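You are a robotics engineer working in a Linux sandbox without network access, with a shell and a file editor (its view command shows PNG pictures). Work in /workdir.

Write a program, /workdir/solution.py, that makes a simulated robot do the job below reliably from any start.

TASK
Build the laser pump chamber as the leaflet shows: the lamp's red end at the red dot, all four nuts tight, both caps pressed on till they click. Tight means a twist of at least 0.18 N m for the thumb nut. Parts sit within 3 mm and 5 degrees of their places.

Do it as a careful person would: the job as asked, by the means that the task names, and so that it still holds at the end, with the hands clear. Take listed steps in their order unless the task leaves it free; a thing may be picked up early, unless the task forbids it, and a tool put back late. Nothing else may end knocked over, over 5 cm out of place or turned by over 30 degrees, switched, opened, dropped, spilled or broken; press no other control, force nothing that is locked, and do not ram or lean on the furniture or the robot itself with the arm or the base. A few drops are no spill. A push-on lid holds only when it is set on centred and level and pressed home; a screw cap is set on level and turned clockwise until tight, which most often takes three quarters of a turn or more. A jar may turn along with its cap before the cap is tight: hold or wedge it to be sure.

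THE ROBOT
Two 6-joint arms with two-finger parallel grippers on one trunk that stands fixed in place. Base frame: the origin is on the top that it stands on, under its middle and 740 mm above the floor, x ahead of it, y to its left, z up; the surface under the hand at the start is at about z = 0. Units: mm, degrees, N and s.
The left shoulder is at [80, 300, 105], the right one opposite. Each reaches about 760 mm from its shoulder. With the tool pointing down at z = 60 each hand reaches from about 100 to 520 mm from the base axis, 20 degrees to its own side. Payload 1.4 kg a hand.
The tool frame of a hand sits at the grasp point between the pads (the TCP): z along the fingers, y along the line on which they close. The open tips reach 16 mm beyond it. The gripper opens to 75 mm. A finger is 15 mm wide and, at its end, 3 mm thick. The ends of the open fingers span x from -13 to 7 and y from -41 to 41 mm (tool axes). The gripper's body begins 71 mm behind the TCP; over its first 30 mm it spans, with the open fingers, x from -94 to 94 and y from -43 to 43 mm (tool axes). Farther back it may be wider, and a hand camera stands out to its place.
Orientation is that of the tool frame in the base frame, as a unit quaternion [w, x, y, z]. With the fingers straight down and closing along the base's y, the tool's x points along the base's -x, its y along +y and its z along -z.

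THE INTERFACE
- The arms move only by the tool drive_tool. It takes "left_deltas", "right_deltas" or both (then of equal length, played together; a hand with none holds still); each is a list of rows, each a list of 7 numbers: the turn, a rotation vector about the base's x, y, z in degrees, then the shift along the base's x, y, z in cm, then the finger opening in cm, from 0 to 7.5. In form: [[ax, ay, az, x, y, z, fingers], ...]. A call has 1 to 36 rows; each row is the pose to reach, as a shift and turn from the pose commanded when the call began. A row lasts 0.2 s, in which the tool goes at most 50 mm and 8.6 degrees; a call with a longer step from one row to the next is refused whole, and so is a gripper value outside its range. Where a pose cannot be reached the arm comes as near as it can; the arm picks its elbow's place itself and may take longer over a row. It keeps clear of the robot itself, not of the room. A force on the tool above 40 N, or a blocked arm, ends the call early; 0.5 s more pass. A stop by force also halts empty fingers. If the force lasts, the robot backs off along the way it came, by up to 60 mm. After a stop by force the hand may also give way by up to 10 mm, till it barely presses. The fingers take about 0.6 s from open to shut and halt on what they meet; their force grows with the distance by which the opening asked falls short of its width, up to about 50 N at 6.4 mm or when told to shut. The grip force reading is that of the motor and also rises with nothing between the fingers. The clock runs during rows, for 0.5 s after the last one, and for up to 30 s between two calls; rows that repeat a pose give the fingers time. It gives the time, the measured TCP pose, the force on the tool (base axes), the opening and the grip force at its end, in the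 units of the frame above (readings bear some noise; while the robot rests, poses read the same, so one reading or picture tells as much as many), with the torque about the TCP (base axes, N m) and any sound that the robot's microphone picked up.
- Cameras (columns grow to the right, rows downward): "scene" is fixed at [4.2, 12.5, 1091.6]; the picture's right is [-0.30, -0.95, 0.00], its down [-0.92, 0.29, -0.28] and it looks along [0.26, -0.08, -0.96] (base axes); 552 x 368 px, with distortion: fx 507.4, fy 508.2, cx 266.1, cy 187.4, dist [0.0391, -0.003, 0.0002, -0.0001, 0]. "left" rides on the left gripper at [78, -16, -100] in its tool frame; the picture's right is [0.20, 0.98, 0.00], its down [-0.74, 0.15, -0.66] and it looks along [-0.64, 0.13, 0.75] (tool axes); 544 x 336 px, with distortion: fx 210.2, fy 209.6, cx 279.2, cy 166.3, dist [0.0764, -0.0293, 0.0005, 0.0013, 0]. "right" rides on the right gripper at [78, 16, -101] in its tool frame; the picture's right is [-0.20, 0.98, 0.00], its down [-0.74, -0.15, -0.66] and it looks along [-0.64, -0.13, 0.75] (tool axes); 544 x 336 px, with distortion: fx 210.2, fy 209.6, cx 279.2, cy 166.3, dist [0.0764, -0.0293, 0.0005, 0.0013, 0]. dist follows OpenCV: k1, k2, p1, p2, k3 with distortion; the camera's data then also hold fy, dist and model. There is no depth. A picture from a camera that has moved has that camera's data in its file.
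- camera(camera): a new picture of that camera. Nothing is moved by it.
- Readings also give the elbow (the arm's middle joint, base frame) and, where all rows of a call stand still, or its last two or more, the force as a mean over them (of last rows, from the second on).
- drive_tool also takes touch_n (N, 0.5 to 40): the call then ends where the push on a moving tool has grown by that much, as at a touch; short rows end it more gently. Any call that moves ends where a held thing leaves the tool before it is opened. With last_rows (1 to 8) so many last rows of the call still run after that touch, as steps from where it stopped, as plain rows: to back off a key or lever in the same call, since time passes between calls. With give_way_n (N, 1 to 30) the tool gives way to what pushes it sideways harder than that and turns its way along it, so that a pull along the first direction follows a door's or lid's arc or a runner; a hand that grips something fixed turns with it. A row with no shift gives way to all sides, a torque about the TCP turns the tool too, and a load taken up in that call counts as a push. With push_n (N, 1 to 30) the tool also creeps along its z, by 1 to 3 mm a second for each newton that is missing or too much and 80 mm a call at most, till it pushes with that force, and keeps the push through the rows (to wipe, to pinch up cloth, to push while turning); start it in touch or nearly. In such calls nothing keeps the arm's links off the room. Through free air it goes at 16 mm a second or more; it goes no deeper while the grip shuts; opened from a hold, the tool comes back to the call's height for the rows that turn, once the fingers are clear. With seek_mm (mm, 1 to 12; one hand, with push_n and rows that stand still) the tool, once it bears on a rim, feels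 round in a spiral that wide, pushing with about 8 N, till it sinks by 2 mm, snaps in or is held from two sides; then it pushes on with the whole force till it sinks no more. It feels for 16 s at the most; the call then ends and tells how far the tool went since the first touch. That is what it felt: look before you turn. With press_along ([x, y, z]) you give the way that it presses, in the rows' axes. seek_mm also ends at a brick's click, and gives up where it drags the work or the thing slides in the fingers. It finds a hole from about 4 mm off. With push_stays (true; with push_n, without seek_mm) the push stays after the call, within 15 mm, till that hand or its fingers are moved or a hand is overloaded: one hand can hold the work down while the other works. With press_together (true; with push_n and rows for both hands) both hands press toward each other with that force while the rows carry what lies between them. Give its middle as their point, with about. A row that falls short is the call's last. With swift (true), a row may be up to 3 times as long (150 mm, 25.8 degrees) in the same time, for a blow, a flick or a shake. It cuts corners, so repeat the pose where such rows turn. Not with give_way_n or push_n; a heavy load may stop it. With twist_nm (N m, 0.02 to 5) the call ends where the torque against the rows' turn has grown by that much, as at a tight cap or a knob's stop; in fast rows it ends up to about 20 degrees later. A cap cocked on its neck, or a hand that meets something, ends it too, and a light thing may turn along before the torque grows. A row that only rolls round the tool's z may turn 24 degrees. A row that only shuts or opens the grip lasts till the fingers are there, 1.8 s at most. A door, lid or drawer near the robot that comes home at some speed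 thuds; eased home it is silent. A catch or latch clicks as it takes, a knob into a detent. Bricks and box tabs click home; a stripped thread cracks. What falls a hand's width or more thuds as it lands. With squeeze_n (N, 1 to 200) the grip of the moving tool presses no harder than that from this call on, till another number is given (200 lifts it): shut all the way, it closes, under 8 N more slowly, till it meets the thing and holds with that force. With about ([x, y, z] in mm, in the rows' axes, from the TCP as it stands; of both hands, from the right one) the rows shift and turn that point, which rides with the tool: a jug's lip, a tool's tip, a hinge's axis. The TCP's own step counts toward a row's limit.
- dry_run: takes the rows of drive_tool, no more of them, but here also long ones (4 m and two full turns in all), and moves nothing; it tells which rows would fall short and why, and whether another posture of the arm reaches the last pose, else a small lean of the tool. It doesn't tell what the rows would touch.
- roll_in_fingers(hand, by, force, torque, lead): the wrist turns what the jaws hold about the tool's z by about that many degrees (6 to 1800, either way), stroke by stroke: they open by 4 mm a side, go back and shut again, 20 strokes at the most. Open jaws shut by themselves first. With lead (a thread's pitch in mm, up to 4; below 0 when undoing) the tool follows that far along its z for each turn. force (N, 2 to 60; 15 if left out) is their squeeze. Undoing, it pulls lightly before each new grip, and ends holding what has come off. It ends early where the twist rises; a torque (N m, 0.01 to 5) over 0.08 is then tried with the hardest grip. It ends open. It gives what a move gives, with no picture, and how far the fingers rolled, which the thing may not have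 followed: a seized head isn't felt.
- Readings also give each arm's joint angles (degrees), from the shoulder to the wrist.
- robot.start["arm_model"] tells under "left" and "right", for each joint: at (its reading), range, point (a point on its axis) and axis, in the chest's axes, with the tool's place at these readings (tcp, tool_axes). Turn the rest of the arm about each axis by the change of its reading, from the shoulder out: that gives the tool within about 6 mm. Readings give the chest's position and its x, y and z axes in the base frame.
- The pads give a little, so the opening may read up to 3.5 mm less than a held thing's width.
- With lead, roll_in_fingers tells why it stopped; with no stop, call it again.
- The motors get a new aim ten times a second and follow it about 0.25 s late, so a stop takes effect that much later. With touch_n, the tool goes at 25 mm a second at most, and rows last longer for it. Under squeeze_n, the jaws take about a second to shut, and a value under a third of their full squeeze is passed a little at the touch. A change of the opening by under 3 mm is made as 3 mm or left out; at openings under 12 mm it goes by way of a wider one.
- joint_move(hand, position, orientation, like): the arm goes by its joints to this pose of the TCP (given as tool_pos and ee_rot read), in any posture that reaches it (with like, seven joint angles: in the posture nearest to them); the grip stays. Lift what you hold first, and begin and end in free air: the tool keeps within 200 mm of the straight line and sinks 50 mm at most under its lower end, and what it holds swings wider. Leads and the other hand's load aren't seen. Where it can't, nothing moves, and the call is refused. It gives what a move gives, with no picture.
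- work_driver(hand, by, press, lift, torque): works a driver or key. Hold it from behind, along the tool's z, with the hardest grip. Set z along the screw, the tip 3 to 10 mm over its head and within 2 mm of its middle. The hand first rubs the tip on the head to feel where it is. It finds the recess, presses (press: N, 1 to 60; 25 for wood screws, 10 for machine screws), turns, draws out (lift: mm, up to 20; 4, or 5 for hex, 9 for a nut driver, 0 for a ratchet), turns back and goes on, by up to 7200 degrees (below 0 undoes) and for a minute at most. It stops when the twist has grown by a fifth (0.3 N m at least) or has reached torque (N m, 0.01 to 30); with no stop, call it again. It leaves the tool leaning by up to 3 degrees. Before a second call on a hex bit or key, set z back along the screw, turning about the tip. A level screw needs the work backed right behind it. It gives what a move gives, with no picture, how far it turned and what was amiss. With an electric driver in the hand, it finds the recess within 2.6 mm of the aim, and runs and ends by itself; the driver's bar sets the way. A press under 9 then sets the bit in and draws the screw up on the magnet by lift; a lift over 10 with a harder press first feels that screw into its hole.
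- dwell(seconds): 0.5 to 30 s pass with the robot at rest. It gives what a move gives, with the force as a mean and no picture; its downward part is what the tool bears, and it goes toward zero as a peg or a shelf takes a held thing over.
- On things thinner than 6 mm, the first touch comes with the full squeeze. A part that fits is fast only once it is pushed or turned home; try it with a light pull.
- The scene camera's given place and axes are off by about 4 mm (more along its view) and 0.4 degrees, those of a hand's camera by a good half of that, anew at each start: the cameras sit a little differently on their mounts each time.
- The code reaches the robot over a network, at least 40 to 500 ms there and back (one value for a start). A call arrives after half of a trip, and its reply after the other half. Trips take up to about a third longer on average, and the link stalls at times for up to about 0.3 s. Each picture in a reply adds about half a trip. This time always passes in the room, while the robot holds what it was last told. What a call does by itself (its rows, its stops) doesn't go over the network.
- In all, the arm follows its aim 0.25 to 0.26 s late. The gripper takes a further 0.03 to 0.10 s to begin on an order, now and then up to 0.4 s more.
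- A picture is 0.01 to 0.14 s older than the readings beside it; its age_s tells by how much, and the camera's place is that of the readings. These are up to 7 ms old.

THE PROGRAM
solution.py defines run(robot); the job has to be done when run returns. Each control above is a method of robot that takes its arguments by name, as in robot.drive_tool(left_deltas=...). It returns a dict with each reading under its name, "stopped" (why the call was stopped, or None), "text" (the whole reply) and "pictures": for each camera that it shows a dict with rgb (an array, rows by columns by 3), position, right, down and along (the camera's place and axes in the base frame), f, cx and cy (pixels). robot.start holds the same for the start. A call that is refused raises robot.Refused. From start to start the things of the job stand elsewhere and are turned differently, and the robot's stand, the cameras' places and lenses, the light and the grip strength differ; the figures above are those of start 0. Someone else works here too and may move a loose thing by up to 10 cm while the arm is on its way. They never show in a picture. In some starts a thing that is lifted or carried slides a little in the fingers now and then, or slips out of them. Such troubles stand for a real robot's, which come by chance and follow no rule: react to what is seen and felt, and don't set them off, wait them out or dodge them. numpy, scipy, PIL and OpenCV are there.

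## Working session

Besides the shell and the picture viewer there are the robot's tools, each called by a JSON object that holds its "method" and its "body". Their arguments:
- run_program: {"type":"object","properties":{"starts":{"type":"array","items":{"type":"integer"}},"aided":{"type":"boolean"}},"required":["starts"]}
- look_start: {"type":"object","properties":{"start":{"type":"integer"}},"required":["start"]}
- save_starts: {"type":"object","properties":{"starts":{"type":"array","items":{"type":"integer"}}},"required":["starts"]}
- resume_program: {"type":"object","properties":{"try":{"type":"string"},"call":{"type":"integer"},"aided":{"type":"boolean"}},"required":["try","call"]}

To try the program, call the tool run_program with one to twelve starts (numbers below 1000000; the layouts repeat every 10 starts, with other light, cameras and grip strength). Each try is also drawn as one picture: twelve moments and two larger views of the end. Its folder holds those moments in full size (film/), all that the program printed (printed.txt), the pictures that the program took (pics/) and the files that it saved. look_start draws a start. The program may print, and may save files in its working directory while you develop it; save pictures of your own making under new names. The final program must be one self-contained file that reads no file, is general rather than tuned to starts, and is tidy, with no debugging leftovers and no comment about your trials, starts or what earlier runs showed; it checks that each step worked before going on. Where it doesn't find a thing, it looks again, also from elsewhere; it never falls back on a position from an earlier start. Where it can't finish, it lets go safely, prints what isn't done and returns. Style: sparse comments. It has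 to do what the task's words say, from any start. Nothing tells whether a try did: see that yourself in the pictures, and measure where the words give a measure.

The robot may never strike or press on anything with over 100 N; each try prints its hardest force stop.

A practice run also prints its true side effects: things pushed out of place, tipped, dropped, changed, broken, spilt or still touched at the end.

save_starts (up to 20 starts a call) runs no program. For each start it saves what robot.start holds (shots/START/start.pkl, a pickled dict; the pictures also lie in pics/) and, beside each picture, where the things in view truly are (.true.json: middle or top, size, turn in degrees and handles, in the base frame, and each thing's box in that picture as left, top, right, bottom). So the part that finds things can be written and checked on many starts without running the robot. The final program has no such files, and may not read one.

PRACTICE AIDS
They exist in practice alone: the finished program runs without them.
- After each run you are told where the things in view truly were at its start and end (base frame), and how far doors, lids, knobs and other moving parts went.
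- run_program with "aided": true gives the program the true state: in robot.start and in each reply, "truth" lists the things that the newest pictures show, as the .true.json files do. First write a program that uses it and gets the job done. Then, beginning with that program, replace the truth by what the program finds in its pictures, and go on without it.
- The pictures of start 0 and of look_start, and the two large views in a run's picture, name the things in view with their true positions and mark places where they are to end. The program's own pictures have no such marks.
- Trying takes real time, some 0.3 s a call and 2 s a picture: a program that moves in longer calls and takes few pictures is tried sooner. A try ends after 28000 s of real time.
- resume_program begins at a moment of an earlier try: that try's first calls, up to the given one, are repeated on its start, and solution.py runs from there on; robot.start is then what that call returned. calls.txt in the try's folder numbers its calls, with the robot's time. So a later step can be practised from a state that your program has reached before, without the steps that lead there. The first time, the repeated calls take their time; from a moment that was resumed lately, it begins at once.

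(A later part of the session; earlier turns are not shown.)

View /workdir/v/a.png

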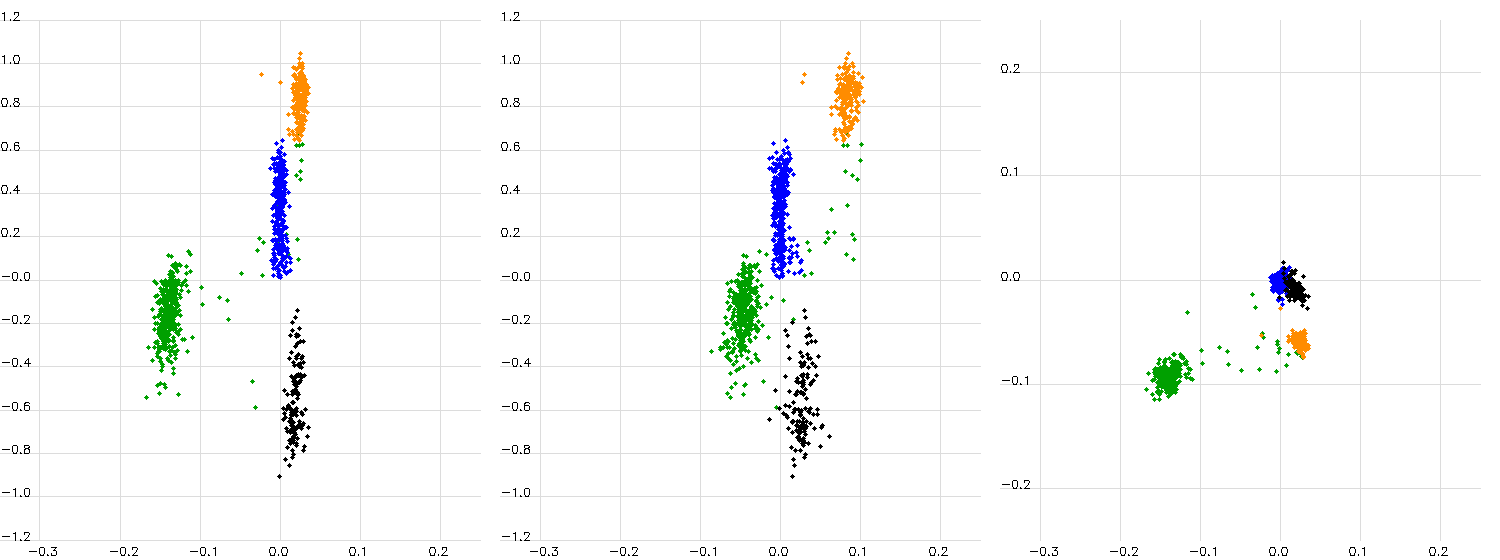

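```bash
cd /workdir && wc -l dev/p*.py && cp -r dev dev_bak11 && cat dev/p1_geom.py
```

```text
  430 dev/p1_geom.py
  222 dev/p2_vis.py
   96 dev/p3_kin.py
  169 dev/p4_arm.py
  264 dev/p5_world.py
  663 dev/p6_job.py
 1844 total
"""Assembles the laser pump chamber with two arms, guided by their hand cameras.

Every part has an edge model that is fitted to the pictures. The base plate serves as the
reference from which the errors of the arms' own pose readings are learnt.
"""
import collections
import contextlib
import copy
import functools
import itertools
import math

import cv2
import numpy as np
from scipy.optimize import least_squares
from scipy.spatial import ConvexHull
from scipy.spatial.distance import cdist
from scipy.spatial.transform import Rotation

UP = np.array([0.0, 0.0, 1.0])
DOWN = np.diag([-1.0, 1.0, -1.0, 1.0])
RANDOM = np.random.default_rng(0)


# ---------------------------------------------------------------- frames

def frame(rot=np.eye(3), pos=(0, 0, 0)):
    m = np.eye(4)
    m[:3, :3], m[:3, 3] = rot, pos
    return m


def turn(degrees):
    return cv2.Rodrigues(np.radians(np.asarray(degrees, float)))[0]


def angles(rot):
    return Rotation.from_matrix(rot).as_rotvec(degrees=True)


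def twist(x):
    return frame(turn(x[3:6]), x[:3])


def at(x, y, z=0.0, yaw=0.0):
    return twist([x, y, z, 0, 0, yaw])


def nudge(m, x):
    """Shifts a frame by x[:3] and turns it about its own origin by x[3:], in the outer axes."""
    return frame(turn(x[3:6]) @ m[:3, :3], m[:3, 3] + x[:3])


def offset(a, b):
    """The nudge that takes frame a to frame b."""
    return np.concatenate([b[..., :3, 3] - a[..., :3, 3],
                           angles(b[..., :3, :3] @ a[..., :3, :3].swapaxes(-1, -2))], -1)


def raised(m, dz):
    return at(0, 0, dz) @ m


def tilt(m):
    return math.degrees(math.acos(np.clip(m[2, 2], -1, 1)))


def inv(m):
    return frame(m[:3, :3].T, -m[:3, :3].T @ m[:3, 3])


def apply(m, points):
    return np.asarray(points, float) @ m[:3, :3].T + m[:3, 3]


def unit(v):
    v = np.asarray(v, float)
    return v / np.maximum(np.linalg.norm(v, axis=-1, keepdims=True), 1e-9)


def norm(v):
    return float(np.linalg.norm(v))


def yaw_of(m):
    return math.degrees(math.atan2(-m[0, 1], m[1, 1]))


def corners(lo, hi):
    return np.array(list(itertools.product(*zip(lo, hi))), float)


def tool_pose(x, y, z, yaw=0.0, pitch=0.0):
    """Fingers down; yaw 0 closes along y, and pitch swings the tips away from the camera."""
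    return at(x, y, z, yaw) @ twist([0, 0, 0, 0, -pitch, 0]) @ DOWN


def fingertips(yaw, lean):
    """The tool pose that has the lowest edge of the fingertips at the origin."""
    return tool_pose(0, 0, 5.5 * abs(math.sin(math.radians(lean))), yaw, lean) @ at(0, 0, -16)


def over(tool, height):
    """Backs a tool pose off upwards, square to the line on which the fingers close."""
    return at(*height * unit(UP - tool[:3, 1] * tool[2, 1])) @ tool


def drawn_back(tool, by):
    """Draws a tool pose back along the fingers, but nearly level if one finger lies under the other."""
    return at(*-by * unit(tool[:3, 2] * [1, 1, 1 - 0.9 * abs(tool[2, 1])])) @ tool


# ---------------------------------------------------------------- shapes

class Shape:
    """Sampled edges for fitting, and convex solids for occlusion and clearance."""

    def __init__(self, step=3.0):
        self.step = step
        self.samples = np.zeros((0, 12))  # point, tangent, normals of the two faces
        self.tubes, self.solids = [], []
        self.corners = np.zeros((0, 3))

    def line(self, a, b, n1, n2, trim=1.0):
        a, b = np.array(a, float), np.array(b, float)
        length = norm(b - a)
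        if length > 2 * trim + 0.2:
            n = max(1, round(length / self.step))
            ts = (trim + (length - 2 * trim) * (np.arange(n) + 0.5) / n) / length
            self.samples = np.vstack([self.samples] + [np.r_[a + (b - a) * t, unit(b - a), n1, n2] for t in ts])
        return self

    def ring(self, centre, radius, n, axis=UP, rim=False):
        spokes = self.spokes(axis, n)
        rows = [np.r_[centre + radius * e, np.cross(axis, e), axis, e if rim else axis] for e in spokes]
        self.samples = np.vstack([self.samples] + rows)
        return self

    def girdle(self, z, radius, n):
        """A ring that shows on its near side alone."""
        rows = [np.r_[z * UP + radius * e, np.cross(UP, e), e, e] for e in self.spokes(UP, n)]
        self.samples = np.vstack([self.samples] + rows)
        return self

    @staticmethod
    def spokes(axis, n):
        u = unit(np.cross(axis, [0.3, 0.5, 0.81]))
        t = np.arange(n) * 2 * math.pi / n
        return np.outer(np.cos(t), u) + np.outer(np.sin(t), np.cross(axis, u))

    def solid(self, points):
        points = np.array(points, float)
        self.solids.append((np.unique(ConvexHull(points).equations.round(4), axis=0), points))
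        self.corners = np.vstack([self.corners, points])
        return self

    def block(self, lo, hi):
        return self.solid(corners(lo, hi))

    def cylinder(self, a, b, radius, ends=(True, True), n=20, opaque=True):
        a, b = np.array(a, float), np.array(b, float)
        axis = unit(b - a)
        for end, sign, shown in zip((a, b), (-1, 1), ends):
            if shown:
                self.ring(end, radius, n, sign * axis, rim=True)
        self.tubes.append((a + axis, b - axis, radius, max(2, round(norm(b - a) / self.step))))
        if opaque:
            self.solid([end + radius * e for end in (a, b) for e in self.spokes(axis, 12)])
        return self

    def prism(self, profile, half, smooth=()):
        """Edges of an (x, z) profile, given anticlockwise, drawn out along y."""
        points = np.array([(x, 0, z) for x, z in profile], float)
        along = unit(np.roll(points, -1, 0) - points)
        normals = np.c_[along[:, 2], np.zeros(len(points)), -along[:, 0]]
        y = np.array([0, 1.0, 0])
        for i, p in enumerate(points):
            j = (i + 1) % len(points)
            if i not in smooth:
                self.line(p - half * y, p + half * y, normals[i - 1], normals[i])
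            for s in (-1, 1):
                self.line(p + s * half * y, points[j] + s * half * y, normals[i], s * y,
                          0 if i in smooth or j in smooth else 1)
        return self

    def box(self, x, y, z0, z1):
        return self.prism([(-x, z0), (x, z0), (x, z1), (-x, z1)], y).block((-x, -y, z0), (x, y, z1))

    def edges(self, eye):
        """Points and tangents of the edges that can be seen from eye."""
        s = self.samples
        to_eye = unit(eye - s[:, :3])
        less, more = np.sort([(to_eye * s[:, 6:9]).sum(1), (to_eye * s[:, 9:]).sum(1)], 0)
        s = s[(more > 0) & ((less < 0) | (less > 0.12))]  # of a face seen edge-on, the outline alone shows
        points, tangents = [s[:, :3]], [s[:, 3:6]]
        for a, b, radius, n in self.tubes:
            axis = unit(b - a)
            out = eye - a - axis * ((eye - a) @ axis)
            k = radius / max(norm(out), 1e-6)
            for side in (-1, 1) if k < 0.9 else ():
                rim = radius * (unit(out) * k + side * np.cross(axis, unit(out)) * math.sqrt(1 - k * k))
                points.append(a + rim + np.outer((np.arange(n) + 0.5) / n, b - a))
                tangents.append(np.tile(axis, (n, 1)))
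        points, tangents = np.vstack(points), np.vstack(tangents)
        seen = ~self.hides(eye, points, -0.35)
        return points[seen], tangents[seen]

    def hides(self, eye, points, grow):
        hidden = np.zeros(len(points), bool)
        for planes, _ in self.solids:
            rate = (points - eye) @ planes[:, :3].T
            t = (grow - planes[:, :3] @ eye - planes[:, 3]) / np.where(np.abs(rate) < 1e-9, 1e-9, rate)
            enter, leave = np.where(rate < 0, t, 0).max(1), np.where(rate >= 0, t, 1).min(1)
            hidden |= np.maximum(enter, 0) < np.minimum(leave, 1)
        return hidden


# Base frame: the middle of the plate's top. Parts stand on their origin; tubes lie through theirs.
PLATE, STUD_TOP, THREAD_FOOT, PORT_TOP = 20.2, 59.2, 46.6, 14.0
STUDS = [(36, -54), (-36, 54), (36, 54), (-36, -54)]
SPOTS = {'blue': (30, 107, 0), 'orange': (30, -107, 0), 'red': (-13, -107, 0)}


def base_shape():
    s = Shape(4).block((-54.5, -124.5, -PLATE), (54.5, 124.5, -1.25))
    for e in (-1, 1):
        s.line((54.5 * e, -124.5, -1.25), (54.5 * e, 124.5, -1.25), (e, 0, 0), UP)
        s.line((-54.5, 124.5 * e, -1.25), (54.5, 124.5 * e, -1.25), (0, e, 0), UP)
        s.ring((30, 107 * e, 0), 13.85, 28).ring((44, 85 * e, 0), 1.65, 8)
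        s.cylinder((30, 107 * e, 0), (30, 107 * e, 13.8), 3.9, (False, True), 12)
    for x, y in STUDS:
        s.cylinder((x, y, 0), (x, y, STUD_TOP - 1), 2.95, (False, False))
        s.ring((x, y, STUD_TOP), 1.9, 10, rim=True)
    return s.ring(SPOTS['red'], 7.87, 24)


def bar_shape(height, notched_top):
    level, sign = (height, -1) if notched_top else (0, 1)
    notches = [(c - 6.5 * math.cos(t), level + sign * 6.5 * math.sin(t))
               for c in (-13, 13) for t in np.linspace(0, math.pi, 7)]
    if notched_top:
        profile, first = [(-46, 0), (46, 0), (46, height)] + notches[::-1] + [(-46, height)], 4
    else:
        profile, first = [(-46, 0)] + notches + [(46, 0), (46, height), (-46, height)], 2
    s = Shape(2.5).prism(profile, 9, [first + i + j for i in (0, 7) for j in range(5)])
    s.block((-46, -9, 0 if notched_top else 6.5), (46, 9, height - 6.5 if notched_top else height))
    for a, b in ((-46, -19.5), (-6.5, 6.5), (19.5, 46)):
        s.block((a, -9, 0), (b, 9, height))
    for x in (-36, 36):
        s.ring((x, 0, height), 3.5, 14).ring((x, 0, 0), 3.5, 14, -UP)
    return s


def cover_shape():
    s = Shape(3).box(48, 66, 0, 7.8).box(6.6, 21.6, 7.8, 25.3)
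    for x, y in STUDS:
        s.ring((x, y, 7.8), 3.7, 14)
    for e in (-1, 1):
        label = [(22 * e, -30.1, 7.8), (34.1 * e, -30.1, 7.8), (34.1 * e, 30.1, 7.8), (22 * e, 30.1, 7.8)]
        for i in range(4):
            s.line(label[i - 1], label[i], UP, UP)
    return s


def flat_shape():
    trough = [(20.7 * t, 8.7 + 5.4 * t * t) for t in np.linspace(1, -1, 7)]
    s = Shape(3).prism([(-27, 0), (27, 0), (27, 10), (20.7, 10)] + trough + [(-20.7, 10), (-27, 10)], 44, range(5, 10))
    for e in (-1, 1):
        s.block((20.7 * e, -44, 0), (27 * e, 44, 10))
        s.solid([(x * e, y, z) for x, z in ((0, 0), (0, 8.2), (20.7, 13), (20.7, 0)) for y in (-44, 44)])
    return s


def arch_shape():
    inner = [(-21.4, 0), (-21.4, 14), (-18.4, 21.2), (-11.3, 24.2)]
    outer = [(27, 0), (27, 26.7), (23.6, 30.4)]
    profile = inner + [(-x, z) for x, z in inner[::-1]] + outer + [(-x, z) for x, z in outer[::-1]]
    s = Shape(3).prism(profile, 43.7, range(1, 7))
    s.solid([(x * e, y, z) for e in (-1, 1) for x, z in [(27, 24.2)] + outer[1:] for y in (-44, 44)])
    return s.block((21.4, -44, 0), (27, 44, 24.2)).block((-21.4, -44, 0), (-27, 44, 24.2))


def tube_shape(half, core):
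    s = Shape(5)
    for e in (-1, 1):
        s.cylinder((0, 64.7 * e, 0), (0, half * e, 0), 8.45, n=36)
        s.cylinder((0, 42.6 * e, 0), (0, 64.7 * e, 0), 5.95, (True, False), 36)
    return s.cylinder((0, -42.6, 0), (0, 42.6, 0), core, (False, False))


def nut_shape():
    s = Shape(2).cylinder((0, 0, 4.7), (0, 0, 13.5), 12.85, n=28).cylinder((0, 0, 0), (0, 0, 4.7), 6.5, (False, False))
    s.solid([z * UP + radius * e for z, radius in ((13, 13.2), (15, 12.3)) for e in s.spokes(UP, 12)])
    s.girdle(0, 6.5, 20).girdle(4, 6.5, 20).ring((0, 0, 0), 2.7, 32, -UP)
    return s.ring((0, 0, 15), 12, 28).ring((0, 0, 15), 3.1, 16)


def cap_shape():
    return Shape(2).cylinder((0, 0, 0.2), (0, 0, 21.3), 8.85, n=24).ring((0, 0, 0.2), 5.3, 18, -UP)


def finger_edges(gap):
    """The outline of both fingers as a hand camera sees it while they are wide open."""
    s = Shape(2.5)
    outline = [(6.27, 23.26, -48.98), (6.45, 7.49, -11.45), (6.13, 2.88, 15.8), (6.38, 0.1, 15.78), None,
               (1.72, 0.26, 16.42), (-4.62, 0.1, 15.94), (-17.46, 0.14, 1.88), (-47.9, 2.2, -31.5)]
    for e in (-1, 1):
        for a, b in zip(outline, outline[1:]):
            if a and b:
                s.line(*((np.array([a, b]) + [0, gap / 2, 0]) * [1, e, 1]), (1, 0, 0), (1, 0, 0), 0.8)
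    return s


def hand_solids(gap):
    """Convex pieces of the gripper, in the tool frame."""
    levels = [(16.2, -4.8, 3), (-10, -28.5, 7.5), (-52, -66, 25.5), (-71, -66, 25.5)]
    pieces = [[(x, e * (gap / 2 + y), z) for z, back, thick in pair for x in (back, 6.8) for y in (0, thick)]
              for e in (-1, 1) for pair in zip(levels, levels[1:])]
    pieces.append(corners((-80, -56, -68), (14, 56, -130)))
    return np.array(pieces, float)


def cloud(pieces, spacing):
    """Points all over the faces of six-sided pieces, each given by its corners."""
    points = []
    for piece in np.reshape(pieces, (-1, 2, 2, 2, 3)):
        counts = [2 + int(np.linalg.norm(np.diff(piece, axis=i), axis=-1).max() / spacing) for i in range(3)]
        u, v, w = (g.reshape(-1, 1) for g in np.meshgrid(*(np.linspace(0, 1, n) for n in counts)))
        weights = np.hstack([a * b * c for a in (1 - u, u) for b in (1 - v, v) for c in (1 - w, w)])
        points.append(weights[(weights == 0).any(1)] @ piece.reshape(8, 3))
    return np.vstack(points)


@functools.lru_cache(None)
def hand_points(gap):
    front = [corners((-94, -56, -67), (14, 56, -70)), corners((14, -42, -72), (104, 42, -75))]
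    behind = [corners((-94, -56, -85), (14, 56, -130)), corners((14, -42, -90), (104, 42, -130)),
              corners((-84, -40, -150), (-4, 40, -200))]
    return np.vstack([cloud(hand_solids(gap)[:-1], 6), cloud(front, 7), cloud(behind, 25)])


# ---------------------------------------------------------------- parts

BROAD = 50  # a broader part is turned end over end


class Kind:
    """What is known of a sort of part.

    patches: boxes inside it, each of one colour. grips: where the fingertips go, the hand's yaw and the width.
    catches: heights over its seat at which it may catch. axis: the one that it is round about.
    span: how far from its middle it can be held. depth: how far it has yet to go once it is set on its seat.
    rolls: the turns about its length in which it may come to lie after a fall.
    """

    def __init__(self, name, shape, patches, grips, catches, axis=None, two_way=True, squeeze=45, span=0, depth=0,
                 rolls=(90, 180)):
        self.name, self.shape, self.grips, self.catches = name, shape, grips, catches
        self.axis, self.squeeze, self.entry, self.span, self.depth = axis, squeeze, catches[0], span, depth
        self.patches = [(colour, corners(lo, hi)) for colour, lo, hi in patches]
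        self.spins = [at(0, 0, 0, a) for a in range(0, 360, 15 if axis == 2 else 180 if two_way else 360)]
        self.points = cloud([corners(shape.corners.min(0), shape.corners.max(0))], 8)
        self.middle, self.size = self.points.mean(0), np.ptp(self.points, axis=0)
        lies = [np.eye(4)] + [frame(turn([a, 0, 0])) @ at(0, 0, 0, 90 * (self.size[1] > 30)) for a in rolls]
        self.lies = [at(0, 0, 20)] * (axis == 1) + [raised(m, -apply(m, self.points)[:, 2].min()) for m in lies]

    def is_toppled(self, pose):
        return self.axis != 1 and tilt(pose) > 50

    def patches_at(self, pose):
        if self.axis is not None or not self.is_toppled(pose):
            return self.patches
        up, half = pose[2, :3].round(), self.size / 2 - 1
        return [(self.patches[0][0], self.middle + 0.8 * up * half + corners(-half, half) * (1 - 0.8 * np.abs(up)))]

    def lie_of(self, pose):
        """The same pose on a level table: the one of its ways to lie that is nearest."""
        return max((lie @ spin for lie in self.lies[self.axis == 1:] for spin in self.spins),
                   key=lambda m: m[2, :3] @ pose[2, :3])

    def handles(self, lie):
        """Frames for the fingertips on a part that lies on the table, best first, and the width along their y."""
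        x, y, z = apply(lie, self.middle)
        length, breadth, _ = np.ptp(apply(lie, self.shape.corners), axis=0).round()
        spins = self.spins if abs(lie[2, 2]) > 0.5 else self.spins[:1]
        slides = sorted(set(np.linspace(-self.span, self.span, 7)), key=abs)
        if not self.is_toppled(lie):
            ways = {(point[2] + lie[2, 3], yaw, width) for point, yaw, width in self.grips}
        elif breadth > BROAD:
            ways, slides = [(z - 3, 0, breadth)], [5 - self.span]
        else:
            ways = [(z + 1, 0, breadth)] * (len(spins) <= 2) + [(z - 3, 90, length)] * (self.axis == 2)
        for height, yaw, width in ways:
            yield np.array([at(x, y, height + rise, yaw) @ spin @ at(slide, 0)
                            for rise in (0, 3, 6)[:2 + int(z > 10)] for slide in slides for spin in spins]), width

    def align(self, pose, like):
        """Of all the frames that describe this pose, the one nearest to another."""
        poses = [pose @ spin for spin in self.spins]
        if self.axis is not None:
            i, j = (self.axis + 1) % 3, (self.axis + 2) % 3
            for k, m in enumerate(poses):
                r = m[:3, :3].T @ like[:3, :3]
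                spin = math.degrees(math.atan2(r[j, i] - r[i, j], r[i, i] + r[j, j]))
                poses[k] = m @ frame(turn(spin * np.eye(3)[self.axis]))
        return min(poses, key=lambda m: norm(offset(m, like)[3:]))


SADDLE = Kind('saddle', bar_shape(24, True), [('white', (-45, -8, 20), (45, 8, 24))],
              [((x, 0, 7), 0, 18) for x in (0, -20, 20)], (STUD_TOP, THREAD_FOOT), span=38)
CLAMP = Kind('clamp', bar_shape(18, False), [('black', (-45, -8, 3), (45, 8, 17))],
             [((39, 0, 4), 0, 18), ((37, 0, 4), 0, 18)], (STUD_TOP - 24, THREAD_FOOT - 24), span=38)
FLAT = Kind('flat reflector', flat_shape(), [('gold', (-26, -43, 2), (26, 43, 10))],
            [((0, y, 3.5), 90, 54) for y in (0, 8, 16, -8, -16)], (24,), span=34, rolls=(180,))
ARCH = Kind('arched reflector', arch_shape(), [('gold', (-26, -43, 20), (26, 43, 28))],
            [((0, y, 14), 90, 54) for y in (0, 8, -8)], (21, 14), span=34)
ROD = Kind('laser rod', tube_shape(76, 3.3),
           [('pink', (-3, -41, 0), (3, 41, 0))] + [('gold', (-7, 66 * e, -2), (7, 75 * e, 2)) for e in (-1, 1)],
           [((0, y, -5), 90, 10) for y in (0, 10, -10)], (8,), axis=1, squeeze=20, span=54, rolls=())
LAMP = Kind('lamp', tube_shape(86, 5),
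            [('red', (-7, -85, -2), (7, -66, 2))] + [('grey', (-5, 44 * e, -1), (5, 64 * e, 1)) for e in (-1, 1)],
            [((0, y, -5), 90, 10) for y in (0, 10, -10)], (8,), axis=1, two_way=False, squeeze=20, span=54, rolls=())
COVER = Kind('cover', cover_shape(), [('green', (-47, -65, 2), (47, 65, 8))],
             [((0, 0, 11), 0, 44), ((0, 0, 11), 90, 14)], (STUD_TOP - 42, THREAD_FOOT - 42), rolls=())
NUT = Kind('thumb nut', nut_shape(), [('gold', (-10, -10, 6), (10, 10, 14))], [((0, 0, 3), 0, 26)], (STUD_TOP - 50,),
           axis=2, depth=5)
CAPS = {colour: Kind(colour + ' cap', cap_shape(), [(colour, (-7, -7, 2), (7, 7, 21))], [((0, 0, 6), 0, 18)],
                     (PORT_TOP,), axis=2, depth=4) for colour in ('blue', 'orange')}
BASE = base_shape()
REST = Shape().block((-23, -65, -20), (23, 65, -14)).block((-23, 48, -20), (23, 65, 0)).block((-23, -65, -20), (23, -48, 0))
```

```bash
cd /workdir && cat dev/p2*.py
```

```text
# ---------------------------------------------------------------- pictures

CELL = 3
GRID = np.mgrid[110:600:CELL, -500:460:CELL, 0:1].transpose(3, 1, 2, 0)[0].astype(float)


class View:
    """One picture of a hand camera, whose frame is pose."""

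    def __init__(self, picture):
        self.image = picture['rgb'].astype(np.float32)
        self.focal = np.array([picture['f'], picture.get('fy', picture['f'])])
        self.centre = np.array([picture['cx'], picture['cy']])
        self.dist = np.array(picture.get('dist', np.zeros(5)), float)
        self.free = np.zeros(self.image.shape[:2], bool)
        self.free[3:-3, 3:-3] = True
        self.pose, self.colours = np.eye(4), None

    def classify(self, grey):
        """Sorts the pixels by colour, given how a grey as bright as the table looks."""
        f = np.log(cv2.GaussianBlur(self.image, (0, 0), 0.8) + 4) - grey
        light, a, b = f.mean(2), f[..., 0] - f[..., 1], f[..., 2] - f[..., 1]
        plain = np.hypot(a, b) < 0.13
        self.colours = {
            'white': plain & (light > 0.55), 'grey': plain & (a > -0.07) & (light > -0.2),
            'black': (light < -0.42) & (a > -0.1) & (a < 0.15) & (b > -0.15),
            'gold': (a > -0.05) & (a < 0.2 - 0.25 * b) & (b < -0.42), 'orange': (a > 0.2 - 0.25 * b) & (b < -0.45),
            'red': (a > 0.55) & (b > -0.4), 'pink': (a > 0.12) & (b > 0.08),
            'blue': (a < -0.3) & (b > 0.42), 'green': (a < -0.32) & (b < -0.14)}

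    def blobs(self, colour, z):
        _, _, stats, middles = cv2.connectedComponentsWithStats((self.colours[colour] & self.free).astype(np.uint8))
        middles = middles[1:][stats[1:, 4] > 50]
        return self.on_level(middles, z) if len(middles) else []

    def from_above(self, layer, z):
        """A layer of the picture laid onto the table's grid at height z; 0.4 where nothing is seen."""
        points = apply(inv(self.pose), GRID + z * UP).astype(np.float32)
        pixels = self.project(points).astype(np.float32)
        pixels[(points[..., 2] < 30) | ((points * points).sum(2) > 430 ** 2)] = -9
        return cv2.remap(np.where(self.free, layer, 0.4).astype(np.float32), pixels, None, cv2.INTER_LINEAR,
                         borderValue=0.4)

    def search(self, kind, lie, count):
        """The likeliest places for a part that lies on the table like the frame lie."""
        if (self.colours[kind.patches[0][0]] & self.free).sum() < 40:
            return []
        boxes = [apply(lie, box) for _, box in kind.patches_at(lie)]
        maps = [np.minimum(*(self.from_above(self.colours[colour], z) for z in (box[:, 2].min(), box[:, 2].max())))
                for (colour, _), box in zip(kind.patches, boxes)]
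        cells = np.argwhere(cv2.blur(maps[0], (2, 2)) > 0.7)
        if len(cells) < 4:
            return []
        half = int(np.linalg.norm(np.vstack(boxes)[:, :2], axis=1).max() / CELL) + 5
        window = tuple(slice(max(lo - 2 * half, 0), hi + 2 * half) for lo, hi in zip(cells.min(0), cells.max(0)))
        grid = GRID[window]
        yaws = np.arange(0, 360 / (len(kind.spins) if abs(lie[2, 2]) > 0.9 else 1), 15 if half < 13 else 6)
        scores = np.zeros((len(yaws),) + grid.shape[:2], np.float32)
        for score, yaw in zip(scores, yaws):
            for layer, box in zip(maps, boxes):
                inner = np.zeros((2 * half + 1,) * 2, np.uint8)
                hull = cv2.convexHull((8 * (apply(at(0, 0, 0, yaw), box)[:, 1::-1] / CELL + half)).astype(np.int32))
                cv2.fillConvexPoly(inner, hull, 1, shift=3)
                band = cv2.dilate(inner, None, iterations=3) - cv2.dilate(inner, None)
                score += cv2.filter2D(layer[window], -1, inner / inner.sum() - band / band.sum()) / len(maps)
        found, best = [], scores.max(0)
        while len(found) < count and best.max() > 0.35:
            i, j = np.unravel_index(best.argmax(), best.shape)
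            place, pivot = at(*grid[i, j], yaws[scores[:, i, j].argmax()]), boxes[0].mean(0)
            spins = (0, -6, 6, -12, 12) if norm(pivot[:2]) > 30 else (0,)
            found.append([place @ at(*pivot, spin) @ at(*-pivot) @ lie for spin in spins])
            best[np.linalg.norm(grid - grid[i, j], axis=2) < 18] = 0
        return sum(found, [])

    def filling(self, kind, m):
        """The share of the part's patches that is in view, and the share of that in the right colour."""
        seen, right = [], []
        for colour, box in kind.patches_at(m):
            points = apply(inv(self.pose) @ m, cloud([box], 4))
            pixels = self.project(points)
            free = self.lookup(self.free, pixels) & (points[:, 2] > 15)
            seen.append(free.mean())
            right.append((self.lookup(self.colours[colour], pixels) & free).mean())
        return min(seen[0], np.mean(seen)), min(right[0] / (seen[0] + 1e-6), sum(right) / (sum(seen) + 1e-6))

    def strays(self, colour, points):
        """How many millimetres each point of the world is from where the picture has that colour."""
        gaps = cv2.distanceTransform((~(self.free & self.colours[colour])).astype(np.uint8), cv2.DIST_L2, 3)
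        points = apply(inv(self.pose), points)
        pixels = self.project(points)
        gap = self.lookup(gaps, pixels) * points[..., 2] / self.focal[0]
        return np.where(self.lookup(self.free, pixels) & (points[..., 2] > 15), gap, np.nan)

    def distance(self, m):
        return norm(m[:3, 3] - self.pose[:3, 3])

    def hide(self, shape, m):
        self.free &= ~self.silhouette([points for _, points in shape.solids], m, 2)

    def project(self, points):
        z = np.maximum(points[..., 2], 1e-3)
        x, y = points[..., 0] / z, points[..., 1] / z
        r = np.minimum(x * x + y * y, 2.6)
        k1, k2, p1, p2, k3 = self.dist
        g = 1 + r * (k1 + r * (k2 + r * k3))
        return np.stack([x * g + 2 * p1 * x * y + p2 * (r + 2 * x * x),
                         y * g + p1 * (r + 2 * y * y) + 2 * p2 * x * y], -1) * self.focal + self.centre

    def on_level(self, pixels, z):
        """Where the rays through these pixels meet a level plane, in the world."""
        k = np.array([[self.focal[0], 0, self.centre[0]], [0, self.focal[1], self.centre[1]], [0, 0, 1]])
        flat = cv2.undistortPoints(np.array(pixels, float).reshape(-1, 1, 2), k, self.dist).reshape(-1, 2)
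        rays = np.c_[flat, np.ones(len(flat))] @ self.pose[:3, :3].T
        return self.pose[:3, 3] + rays * ((z - self.pose[2, 3]) / np.minimum(rays[:, 2:], -1e-3))

    def lookup(self, layer, pixels):
        h, w = self.free.shape
        i = np.clip(pixels.round(), 0, [w - 1, h - 1]).astype(int)
        return layer[i[..., 1], i[..., 0]]

    def silhouette(self, pieces, m, grow=0):
        mask = np.zeros(self.free.shape, np.uint8)
        for points in pieces:
            points = apply(inv(self.pose) @ m, points)
            if points[:, 2].max() > 10:
                points[:, 2] = np.maximum(points[:, 2], 10)
                hull = cv2.convexHull((8 * self.project(points).clip(-3000, 3000)).astype(np.int32))
                cv2.fillConvexPoly(mask, hull, 1, shift=3)
        return (cv2.dilate(mask, np.ones((2 * grow + 1,) * 2, np.uint8)) if grow else mask) > 0

    def outline(self, shape, m, others):
        """A shape's visible edge points, their pixels and their normals; frames are in the camera's axes."""
        points, tangents = shape.edges(inv(m)[:3, 3])
        seen = apply(m, points)
        pixels = self.project(seen)
        step = self.project(apply(m, points + 0.2 * tangents)) - pixels
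        ok = self.lookup(self.free, pixels) & (seen[:, 2] > 15)
        ok &= np.linalg.norm(step, axis=1) * seen[:, 2] > 0.05 * self.focal[0]
        for other, pose in others:
            back = inv(pose)
            ok[ok] = ~other.hides(back[:3, 3], apply(back, seen[ok]), -0.1)
        step = unit(step[ok])
        return points[ok], pixels[ok], np.c_[-step[:, 1], step[:, 0]]

    def outlines(self, items):
        """The outline of each fitted model in a list of (shape, frame, fitted); the rest only hide them."""
        models = [(shape, inv(self.pose) @ m) for shape, m, _ in items]
        for i, (_, _, fitted) in enumerate(items):
            if fitted:
                outline = self.outline(*models[i], models[:i] + models[i + 1:])
                if len(outline[0]):
                    yield i, *outline

    def snap(self, pixels, normals, reach):
        """Distance along each normal to the likeliest image edge, and a weight for it."""
        k = np.arange(-reach - 1.5, reach + 1.6, 0.5)
        grid = pixels[:, None] + normals[:, None] * k[:, None]
        along = np.c_[normals[:, 1], -normals[:, 0]][:, None]
        line = sum(cv2.remap(self.image, (grid + a * along).astype(np.float32), None, cv2.INTER_CUBIC,
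                             borderMode=cv2.BORDER_REPLICATE) for a in (-1.2, 0, 1.2)) / 3
        slope = np.linalg.norm(line[:, 3:-1] + line[:, 4:] - line[:, :-4] - line[:, 1:-3], axis=2) / 2
        before, mid, after, k = slope[:, :-2], slope[:, 1:-1], slope[:, 2:], k[3:-3]
        score = ((mid >= before) & (mid > after)) * mid / (mid + 25) * np.exp(-0.5 * (k / (0.7 * reach)) ** 2)
        rows, i = np.arange(len(pixels)), score.argmax(1)
        a, b, c = before[rows, i], mid[rows, i], after[rows, i]
        found = score.max(1) > 0
        return found * (k[i] + 0.25 * (a - c) / np.minimum(a - 2 * b + c, -1e-6)), found * b * b / (b * b + 144)


def fit(views, items, sigma, reaches=(5, 3, 2, 2), start=None):
    """Finds the parameters x, near zero by sigma, that lay the models' edges on those of the pictures.

    items(x) lists the models. Returns x and the share of the edge points that match.
    """
    sigma = np.array(sigma, float)
    x = np.zeros(len(sigma)) if start is None else np.array(start, float)
    share = 0.0
    for reach in reaches:
        varied = [items(x + d) for d in 0.01 * np.eye(len(x))]
        rows = []
        for view in views:
            camera = inv(view.pose)
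            for i, points, pixels, normals in view.outlines(items(x)):
                moved = np.array([view.project(apply(camera @ v[i][1], points)) - pixels for v in varied])
                rows.append((100 * (moved * normals).sum(2).T, *view.snap(pixels, normals, reach)))
        if sum(len(r[0]) for r in rows) < 12:
            return x, 0.0
        jac, error, weight = (np.concatenate(a) for a in zip(*rows))
        step = np.zeros(len(x))
        for scale in np.geomspace(reach / 2, max(0.45, reach / 5), 5):
            w = weight / (1 + ((error - jac @ step) / scale) ** 2) ** 2 / 0.36
            step = np.linalg.solve(jac.T @ (jac * w[:, None]) + np.diag(sigma ** -2),
                                   jac.T @ (w * error) - x / sigma ** 2)
        x = x + step
        share = float((weight * np.exp(-0.5 * ((error - jac @ step) / 0.7) ** 2)).mean())
    return x, share


def best_fit(views, items, sigma, tries, reaches=(6, 4, 3, 2), enough=0.68):
    best = (np.zeros(len(sigma)), 0.0)
    for i in range(tries):
        start = RANDOM.normal(size=len(sigma)) * sigma * 0.6 * (i > 0)
        best = max(best, fit(views, items, sigma, reaches, start), key=lambda r: r[1])
        if best[1] > enough:
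            break
    return fit(views, items, sigma, (2,), best[0])


def fit_part(views, kind, pose, sigma, others=(), tries=4, within=np.eye(4), **options):
    """Fits a part near its likely pose in the frame within. Returns that pose and how well the pictures agree.

    A tube looks much the same when slid along its axis, so it is tried from several places.
    """
    hiding, fits = [(shape, m, False) for shape, m in others], []
    for slide in (0, 3, -3, 6, -6, 9, -9) if kind.axis == 1 and tries > 1 else (0,):
        start = pose @ at(0, slide)
        x, share = best_fit(views, lambda x: [(kind.shape, within @ nudge(start, x), True)] + hiding, sigma,
                            1 if slide else tries, **options)
        fits.append((kind.align(nudge(start, x), pose), share - 0.004 * abs(slide)))
    return max(fits, key=lambda f: f[1])
```

```bash
cd /workdir && cat dev/p3*.py dev/p4*.py
```

```text
# ---------------------------------------------------------------- kinematics

class Chain:
    """An arm's kinematics, with the errors of its readings as learnt from sightings of the base."""

    # Joint offsets, sag of joints 2 to 5 under gravity, a turn of the camera, a shift and turn of the whole arm.
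    TYPICAL = np.array([0, -0.5, -0.45, 0.3, 0, 0, -0.5, -0.3, -0.45, -0.2, 0, -0.1, 0, 0, 0, 0.3, 0])
    SPREAD = np.array([0.4, 0.5, 0.3, 2.5, 2, 2, 0.15, 0.12, 0.2, 0.2, 0.15, 0.15, 0.1, 6, 6, 0.8, 1])
    PLAY = np.array([0.13, 0.08, 0.04, 0.06, 0.07, 0.05])

    def __init__(self, start, side):
        model = start['arm_model'][side]
        ranges = np.array(model['range'], float)
        self.joints = np.flatnonzero(ranges[:, 1] > ranges[:, 0])
        self.low, self.high = self.ranges = ranges[self.joints].T
        self.home = np.array(model['at'], float)[self.joints]
        chest = frame(np.array(start['chest axes']).T, start['chest position'])
        self.points = apply(chest, model['point'])[self.joints]
        self.axes = unit(np.array(model['axis'])[self.joints] @ chest[:3, :3].T)
        self.tool = chest @ frame(Rotation.from_matrix(np.array(model['tool_axes']).T).as_matrix(), model['tcp'])
        self.screws = np.zeros((6, 4, 4))
        for screw, axis, point in zip(self.screws, self.axes, self.points):
            screw[:3, :3], screw[:3, 3] = np.cross(np.eye(3), axis), np.cross(point, axis)
        self.errors = self.TYPICAL.copy()
        self.sightings = []

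    def links(self, q):
        """How each link has moved from its home, for rows of joint angles."""
        moves = [np.tile(np.eye(4), (len(q), 1, 1))]
        for screw, a in zip(self.screws, np.radians(q - self.home).T[..., None, None]):
            moves.append(moves[-1] @ (np.eye(4) + np.sin(a) * screw + (1 - np.cos(a)) * (screw @ screw)))
        return np.array(moves)

    def nominal(self, q):
        """Tool frames as the motors tell them, and their Jacobians."""
        links = self.links(q)
        axes = np.einsum('jnab,jb->jna', links[:6, :, :3, :3], self.axes)
        points = np.einsum('jnab,jb->jna', links[:6, :, :3, :3], self.points) + links[:6, :, :3, 3]
        m = links[6] @ self.tool
        return m, np.dstack([np.radians(np.cross(axes, m[:, :3, 3] - points)), axes]).transpose(1, 2, 0)

    def wrist_room(self, heights, q):
        ball = 48 * unit(cloud([corners((-1, -1, -1), (1, 1, 1))], 0.3))
        return np.min([headroom(heights, link, point + ball) for link, point in zip(self.links(q)[3:], self.points[3:])], 0)

    def actual(self, q, errors=None):
        errors = self.errors if errors is None else errors
        q = np.vstack([self.home, q])
        sag = self.nominal(q)[1][:, 2] / 4 * np.r_[0, errors[6:10], 0]
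        m, jac = self.nominal(q + errors[:6] + sag)
        m[:, :3, 3] += self.tool[:3, 3] - m[0, :3, 3]
        return at(*errors[13:]) @ m[1:] @ frame(turn(errors[10:13])), jac[1:]

    def solve(self, goals, forward=None, start=None, firmness=4.0, margin=2.5):
        """Joint angles for these tool frames, and by how much each is missed.

        With little firmness the tool leans where a joint would pass its limit.
        """
        goals, forward = np.array(goals), forward or self.actual
        q = np.zeros((len(goals), 6)) + (self.home if start is None else start)
        weight = np.r_[1, 1, 1, [firmness] * 3]
        for _ in range(25):
            m, jac = forward(q)
            miss = offset(m, goals)
            jac = jac * weight[:, None]
            over = q - np.clip(q, self.low + margin, self.high - margin)
            normal = jac.transpose(0, 2, 1) @ jac + np.eye(6) * (0.01 + 2000 * (over != 0))[:, None]
            pull = jac.transpose(0, 2, 1) @ (miss * weight)[..., None] - 2000 * over[..., None]
            step = np.linalg.solve(normal, pull)[..., 0]
            q = q + step * 25 / np.maximum(25, np.abs(step).max(1, keepdims=True))
            if np.abs(step).max() < 0.003:
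                break
        return q, np.abs(offset(forward(q)[0], goals)).max(1)

    def learn(self, q, seen, base, slack=1e-3):
        """Refits the errors to the base as seen in the tool frame; the newest sighting counts most.

        With slack, the base's own place is fitted too. Returns that place.
        """
        self.sightings.append((q, seen))
        qs, poses = (np.array(a) for a in zip(*self.sightings))
        weight = np.tile([1.5, 1.5, 1.5, 3, 3, 4], (len(qs), 1))
        weight[:-1] *= min(1, math.sqrt(8 / len(qs)))
        weight[-1] *= 1 if slack > 1 else 2.5
        spread = np.r_[self.SPREAD, slack, slack, slack]

        def residuals(x):
            place = nudge(base, [x[-3], x[-2], 0, 0, 0, x[-1]])
            miss = offset(self.actual(qs, x[:-3])[0] @ poses, place) * weight
            return np.r_[miss.ravel(), (x - np.r_[self.TYPICAL, 0, 0, 0]) / spread]
        x = least_squares(residuals, np.r_[self.errors, 0, 0, 0], x_scale=spread, max_nfev=8).x
        self.errors = x[:-3]
        self.high = self.ranges[1] - np.eye(6)[3] * max(0, 1.4 * x[3] - 1)  # or the camera meets the forearm
        return nudge(base, [x[-3], x[-2], 0, 0, 0, x[-1]])


# ---------------------------------------------------------------- arms

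class Retry(Exception):
    """A step went wrong in a way that another go may mend. lost: a part's kind and its last known pose."""

    def __init__(self, text, lost=None, fell=False):
        super().__init__(text)
        self.lost, self.fell = lost, fell


class Arm(Chain):
    """Moves one hand. Poses are where the tool truly is, as far as that has been learnt."""

    STIFFNESS = np.array([85, 85, 85, 10, 9, 9])  # N m per radian
    SWINGS = np.outer(np.repeat([1, -0.75, 0.55, -0.4, 0.25, -0.1, 0], 2), [0.55, 1.2, 1.2, 0.9, 0.7, 0.6])

    def __init__(self, robot, side):
        super().__init__(robot.start, side)
        self.robot, self.side = robot, side
        self.sign = 1 if side == 'left' else -1
        self.q = self.home.copy()
        self.opening, self.clicked, self.touching = 75.0, False, False
        self.kind = self.held = self.grey = None
        self.take(robot.start)
        self.aim = self.read
        picture = robot.start['pictures'][side]
        axes = Rotation.from_matrix(np.array([picture['right'], picture['down'], picture['along']]).T)
        self.mount = inv(self.read) @ frame(axes.as_matrix(), picture['position'])

    def take(self, reply):
        w, x, y, z = reply[self.side + '_ee_rot']
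        self.read = frame(Rotation.from_quat([x, y, z, w]).as_matrix(), reply[self.side + '_tool_pos'])
        rough = np.array(reply[self.side + '_joint angles'])[self.joints]
        motors = self.solve([self.read], self.nominal, rough, margin=-20)[0][0]
        self.q = np.clip(self.q, motors - self.PLAY, motors + self.PLAY)
        self.gap, self.torque = reply[self.side + '_finger_gap'], reply[self.side + '_moment'][2]
        self.force = np.array(reply[self.side + '_contact_force'])
        self.stopped, self.short = reply['stopped'], 'out of reach' in reply['text']
        self.clicked |= any(sound in str(reply.get('heard')) for sound in ('snap', 'click'))
        if reply.get('heard') or self.stopped or self.short:
            note('EVENT', reply.get('heard'), str(self.stopped)[:90], self.short)
        if self.stopped or self.short:
            self.aim = self.read
        if self.kind and (self.gap < 4 or 'left the tool' in str(self.stopped)):
            kind, self.kind = self.kind, None
            raise Retry(f'the {kind.name} slipped out of the fingers', (kind, self.pose @ self.held), fell=True)

    @property
    def pose(self):
        return self.actual([self.q])[0][0]

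    def call(self, control, deltas, **options):
        rows = [[*map(float, d[3:]), *map(float, d[:3] / 10), self.opening / 10] for d in deltas]
        try:
            return control(**{self.side + '_deltas': rows}, **options)
        except self.robot.Refused as refusal:
            raise Retry(f'a move was refused: {refusal}') from None

    def drive(self, path, in_touch=False, **options):
        """In free air each drive makes up for the lag of the last; in touch that would pile up force."""
        lead = self.PLAY * np.tanh(np.diff(np.vstack([self.q, path]), axis=0) / 0.05)
        frames = [self.aim if in_touch or self.touching else self.read]
        for goal in self.nominal(path + lead)[0]:
            start, step = frames[-1], offset(frames[-1], goal)
            n = 1 + int(max(norm(step[:3]) / 45, norm(step[3:]) / 8.3))
            frames += [nudge(start, step * (i + 1) / n) for i in range(n)]
        self.touching = in_touch
        for i in range(1, len(frames), 35):
            deltas = list(offset(frames[i - 1], np.array(frames[i:i + 35])))
            reply = self.call(self.robot.drive_tool, deltas + deltas[-1:], **options)
            self.q, self.aim = path[-1] - 2 * lead[-1], frames[-1]
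            self.take(reply)
            if self.stopped or self.short:
                break

    def play(self, path, speed=30, **options):
        """Drives through rows of joint angles at about speed mm a row."""
        path = np.vstack([self.q, path])
        frames = self.nominal(path)[0]
        steps = offset(frames[:-1], frames[1:])
        cost = np.max([np.linalg.norm(steps[:, :3], axis=1) / speed, np.linalg.norm(steps[:, 3:], axis=1) / 6,
                       np.abs(np.diff(path, axis=0)).max(1) / 9], 0)
        done = np.r_[0, np.cumsum(cost + 1e-6)]
        n = math.ceil(done[-1] * 1.25)
        t = np.arange(1, n + 1) / n
        t = done[-1] * (t - 0.24 * np.sin(2 * math.pi * t) / (2 * math.pi))
        self.drive(np.array([np.interp(t, done, joint) for joint in path.T]).T, **options)

    def reaches(self, poses):
        """Whether the arm gets through these poses without meeting the robot itself."""
        stops = self.solve(poses, firmness=1)[0]
        path = np.vstack([np.linspace(self.q, stops[0], 8)[1:], stops[1:]])
        return 'meet' not in self.call(self.robot.dry_run, offset(self.read, self.nominal(path)[0]))['text']

    def near(self, poses):
        return self.solve(poses, start=self.q, firmness=2, margin=1.5)[0]

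    def place_on(self, path):
        return int(np.abs(path - self.q).max(1).argmin())

    def line(self, goal, speed=20, **options):
        """Goes straight to a pose; the tool leans if it has to."""
        start = self.pose
        step = offset(start, goal)
        n = 1 + int(norm(step) / 15)
        self.play(self.near([nudge(start, step * (i + 1) / n) for i in range(n)]), speed, **options)

    def feel(self, goal):
        """Goes to a pose unless it touches something. The joints' friction may feign a touch, so it tries twice."""
        self.line(goal, touch_n=12)
        if self.stopped and norm(offset(self.pose, goal)) > 6:
            self.line(goal, touch_n=12)

    def settle(self, goal, within):
        for _ in range(2):
            miss = offset(self.pose, goal)
            if norm(miss[:2]) > within or abs(miss[2]) > 2 * within or norm(miss[3:]) > 1.2 * within:
                self.line(goal)

    def centre(self, goal):
        """Comes to rest at a nearby pose in dying swings, which leaves no joint held off by its friction."""
        self.drive(self.near([goal]) + self.SWINGS)

    def rub(self, pose, widths, heights, heading=0.0, veer=0.2):
        """Sweeps to and fro through a pose, in ever other directions, while sinking."""
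        t = np.arange(1, 36)
        sweep = np.linspace(*widths, 35) * np.sin(t * math.pi / 3.5)
        z = np.interp(t, (0, 27, 35), heights)
        shifts = np.c_[sweep * np.cos(heading + veer * t), sweep * np.sin(heading + veer * t), z]
        self.drive(self.near([at(*shift) @ pose for shift in shifts]), in_touch=True)

    def bear(self, pose, forces):
        """Pushes straight down at a pose, a force a row, by loading each joint's spring with its share."""
        q = self.near([pose])
        levers = -np.degrees(self.nominal(q)[1][0, 2]) / 1000
        self.drive(q + np.degrees(np.outer(forces, levers / self.STIFFNESS)), in_touch=True)

    def relax(self):
        self.line(self.pose, in_touch=True)

    def grip(self, opening, squeeze=200):
        self.opening = float(min(opening, 75))
        self.take(self.call(self.robot.drive_tool, np.zeros((2, 6)), squeeze_n=squeeze))

    def look(self):
        view = View(self.robot.camera(camera=self.side)['pictures'][self.side])
        view.q, view.gap = self.q, self.gap
        if self.grey is not None:
            self.prepare(view)
        return view

    def prepare(self, view):
        view.pose = self.actual([view.q])[0][0] @ self.mount
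        view.free &= ~view.silhouette(hand_solids(view.gap), view.pose @ inv(self.mount), 3)
        view.classify(self.grey)

    def find_mount(self, views):
        """Fits the camera's place on the hand to the fingers, which stand out in the mean of the pictures."""
        view = copy.copy(views[0])
        view.image, view.pose = np.mean([v.image for v in views], 0), np.eye(4)
        fingers = finger_edges(75)
        starts = [(0, 0, 0)] + list(itertools.product((-2.5, 2.5), repeat=3))
        x, share = max((fit([view], lambda x: [(fingers, inv(nudge(self.mount, x)), True)], [2.5] * 3 + [0.15] * 3,
                            (10, 6, 4, 3, 2, 2), [*s, 0, 0, 0]) for s in starts), key=lambda r: r[1])
        note('mount', share, x)
        if share > 0.6:
            self.mount = nudge(self.mount, x)
```

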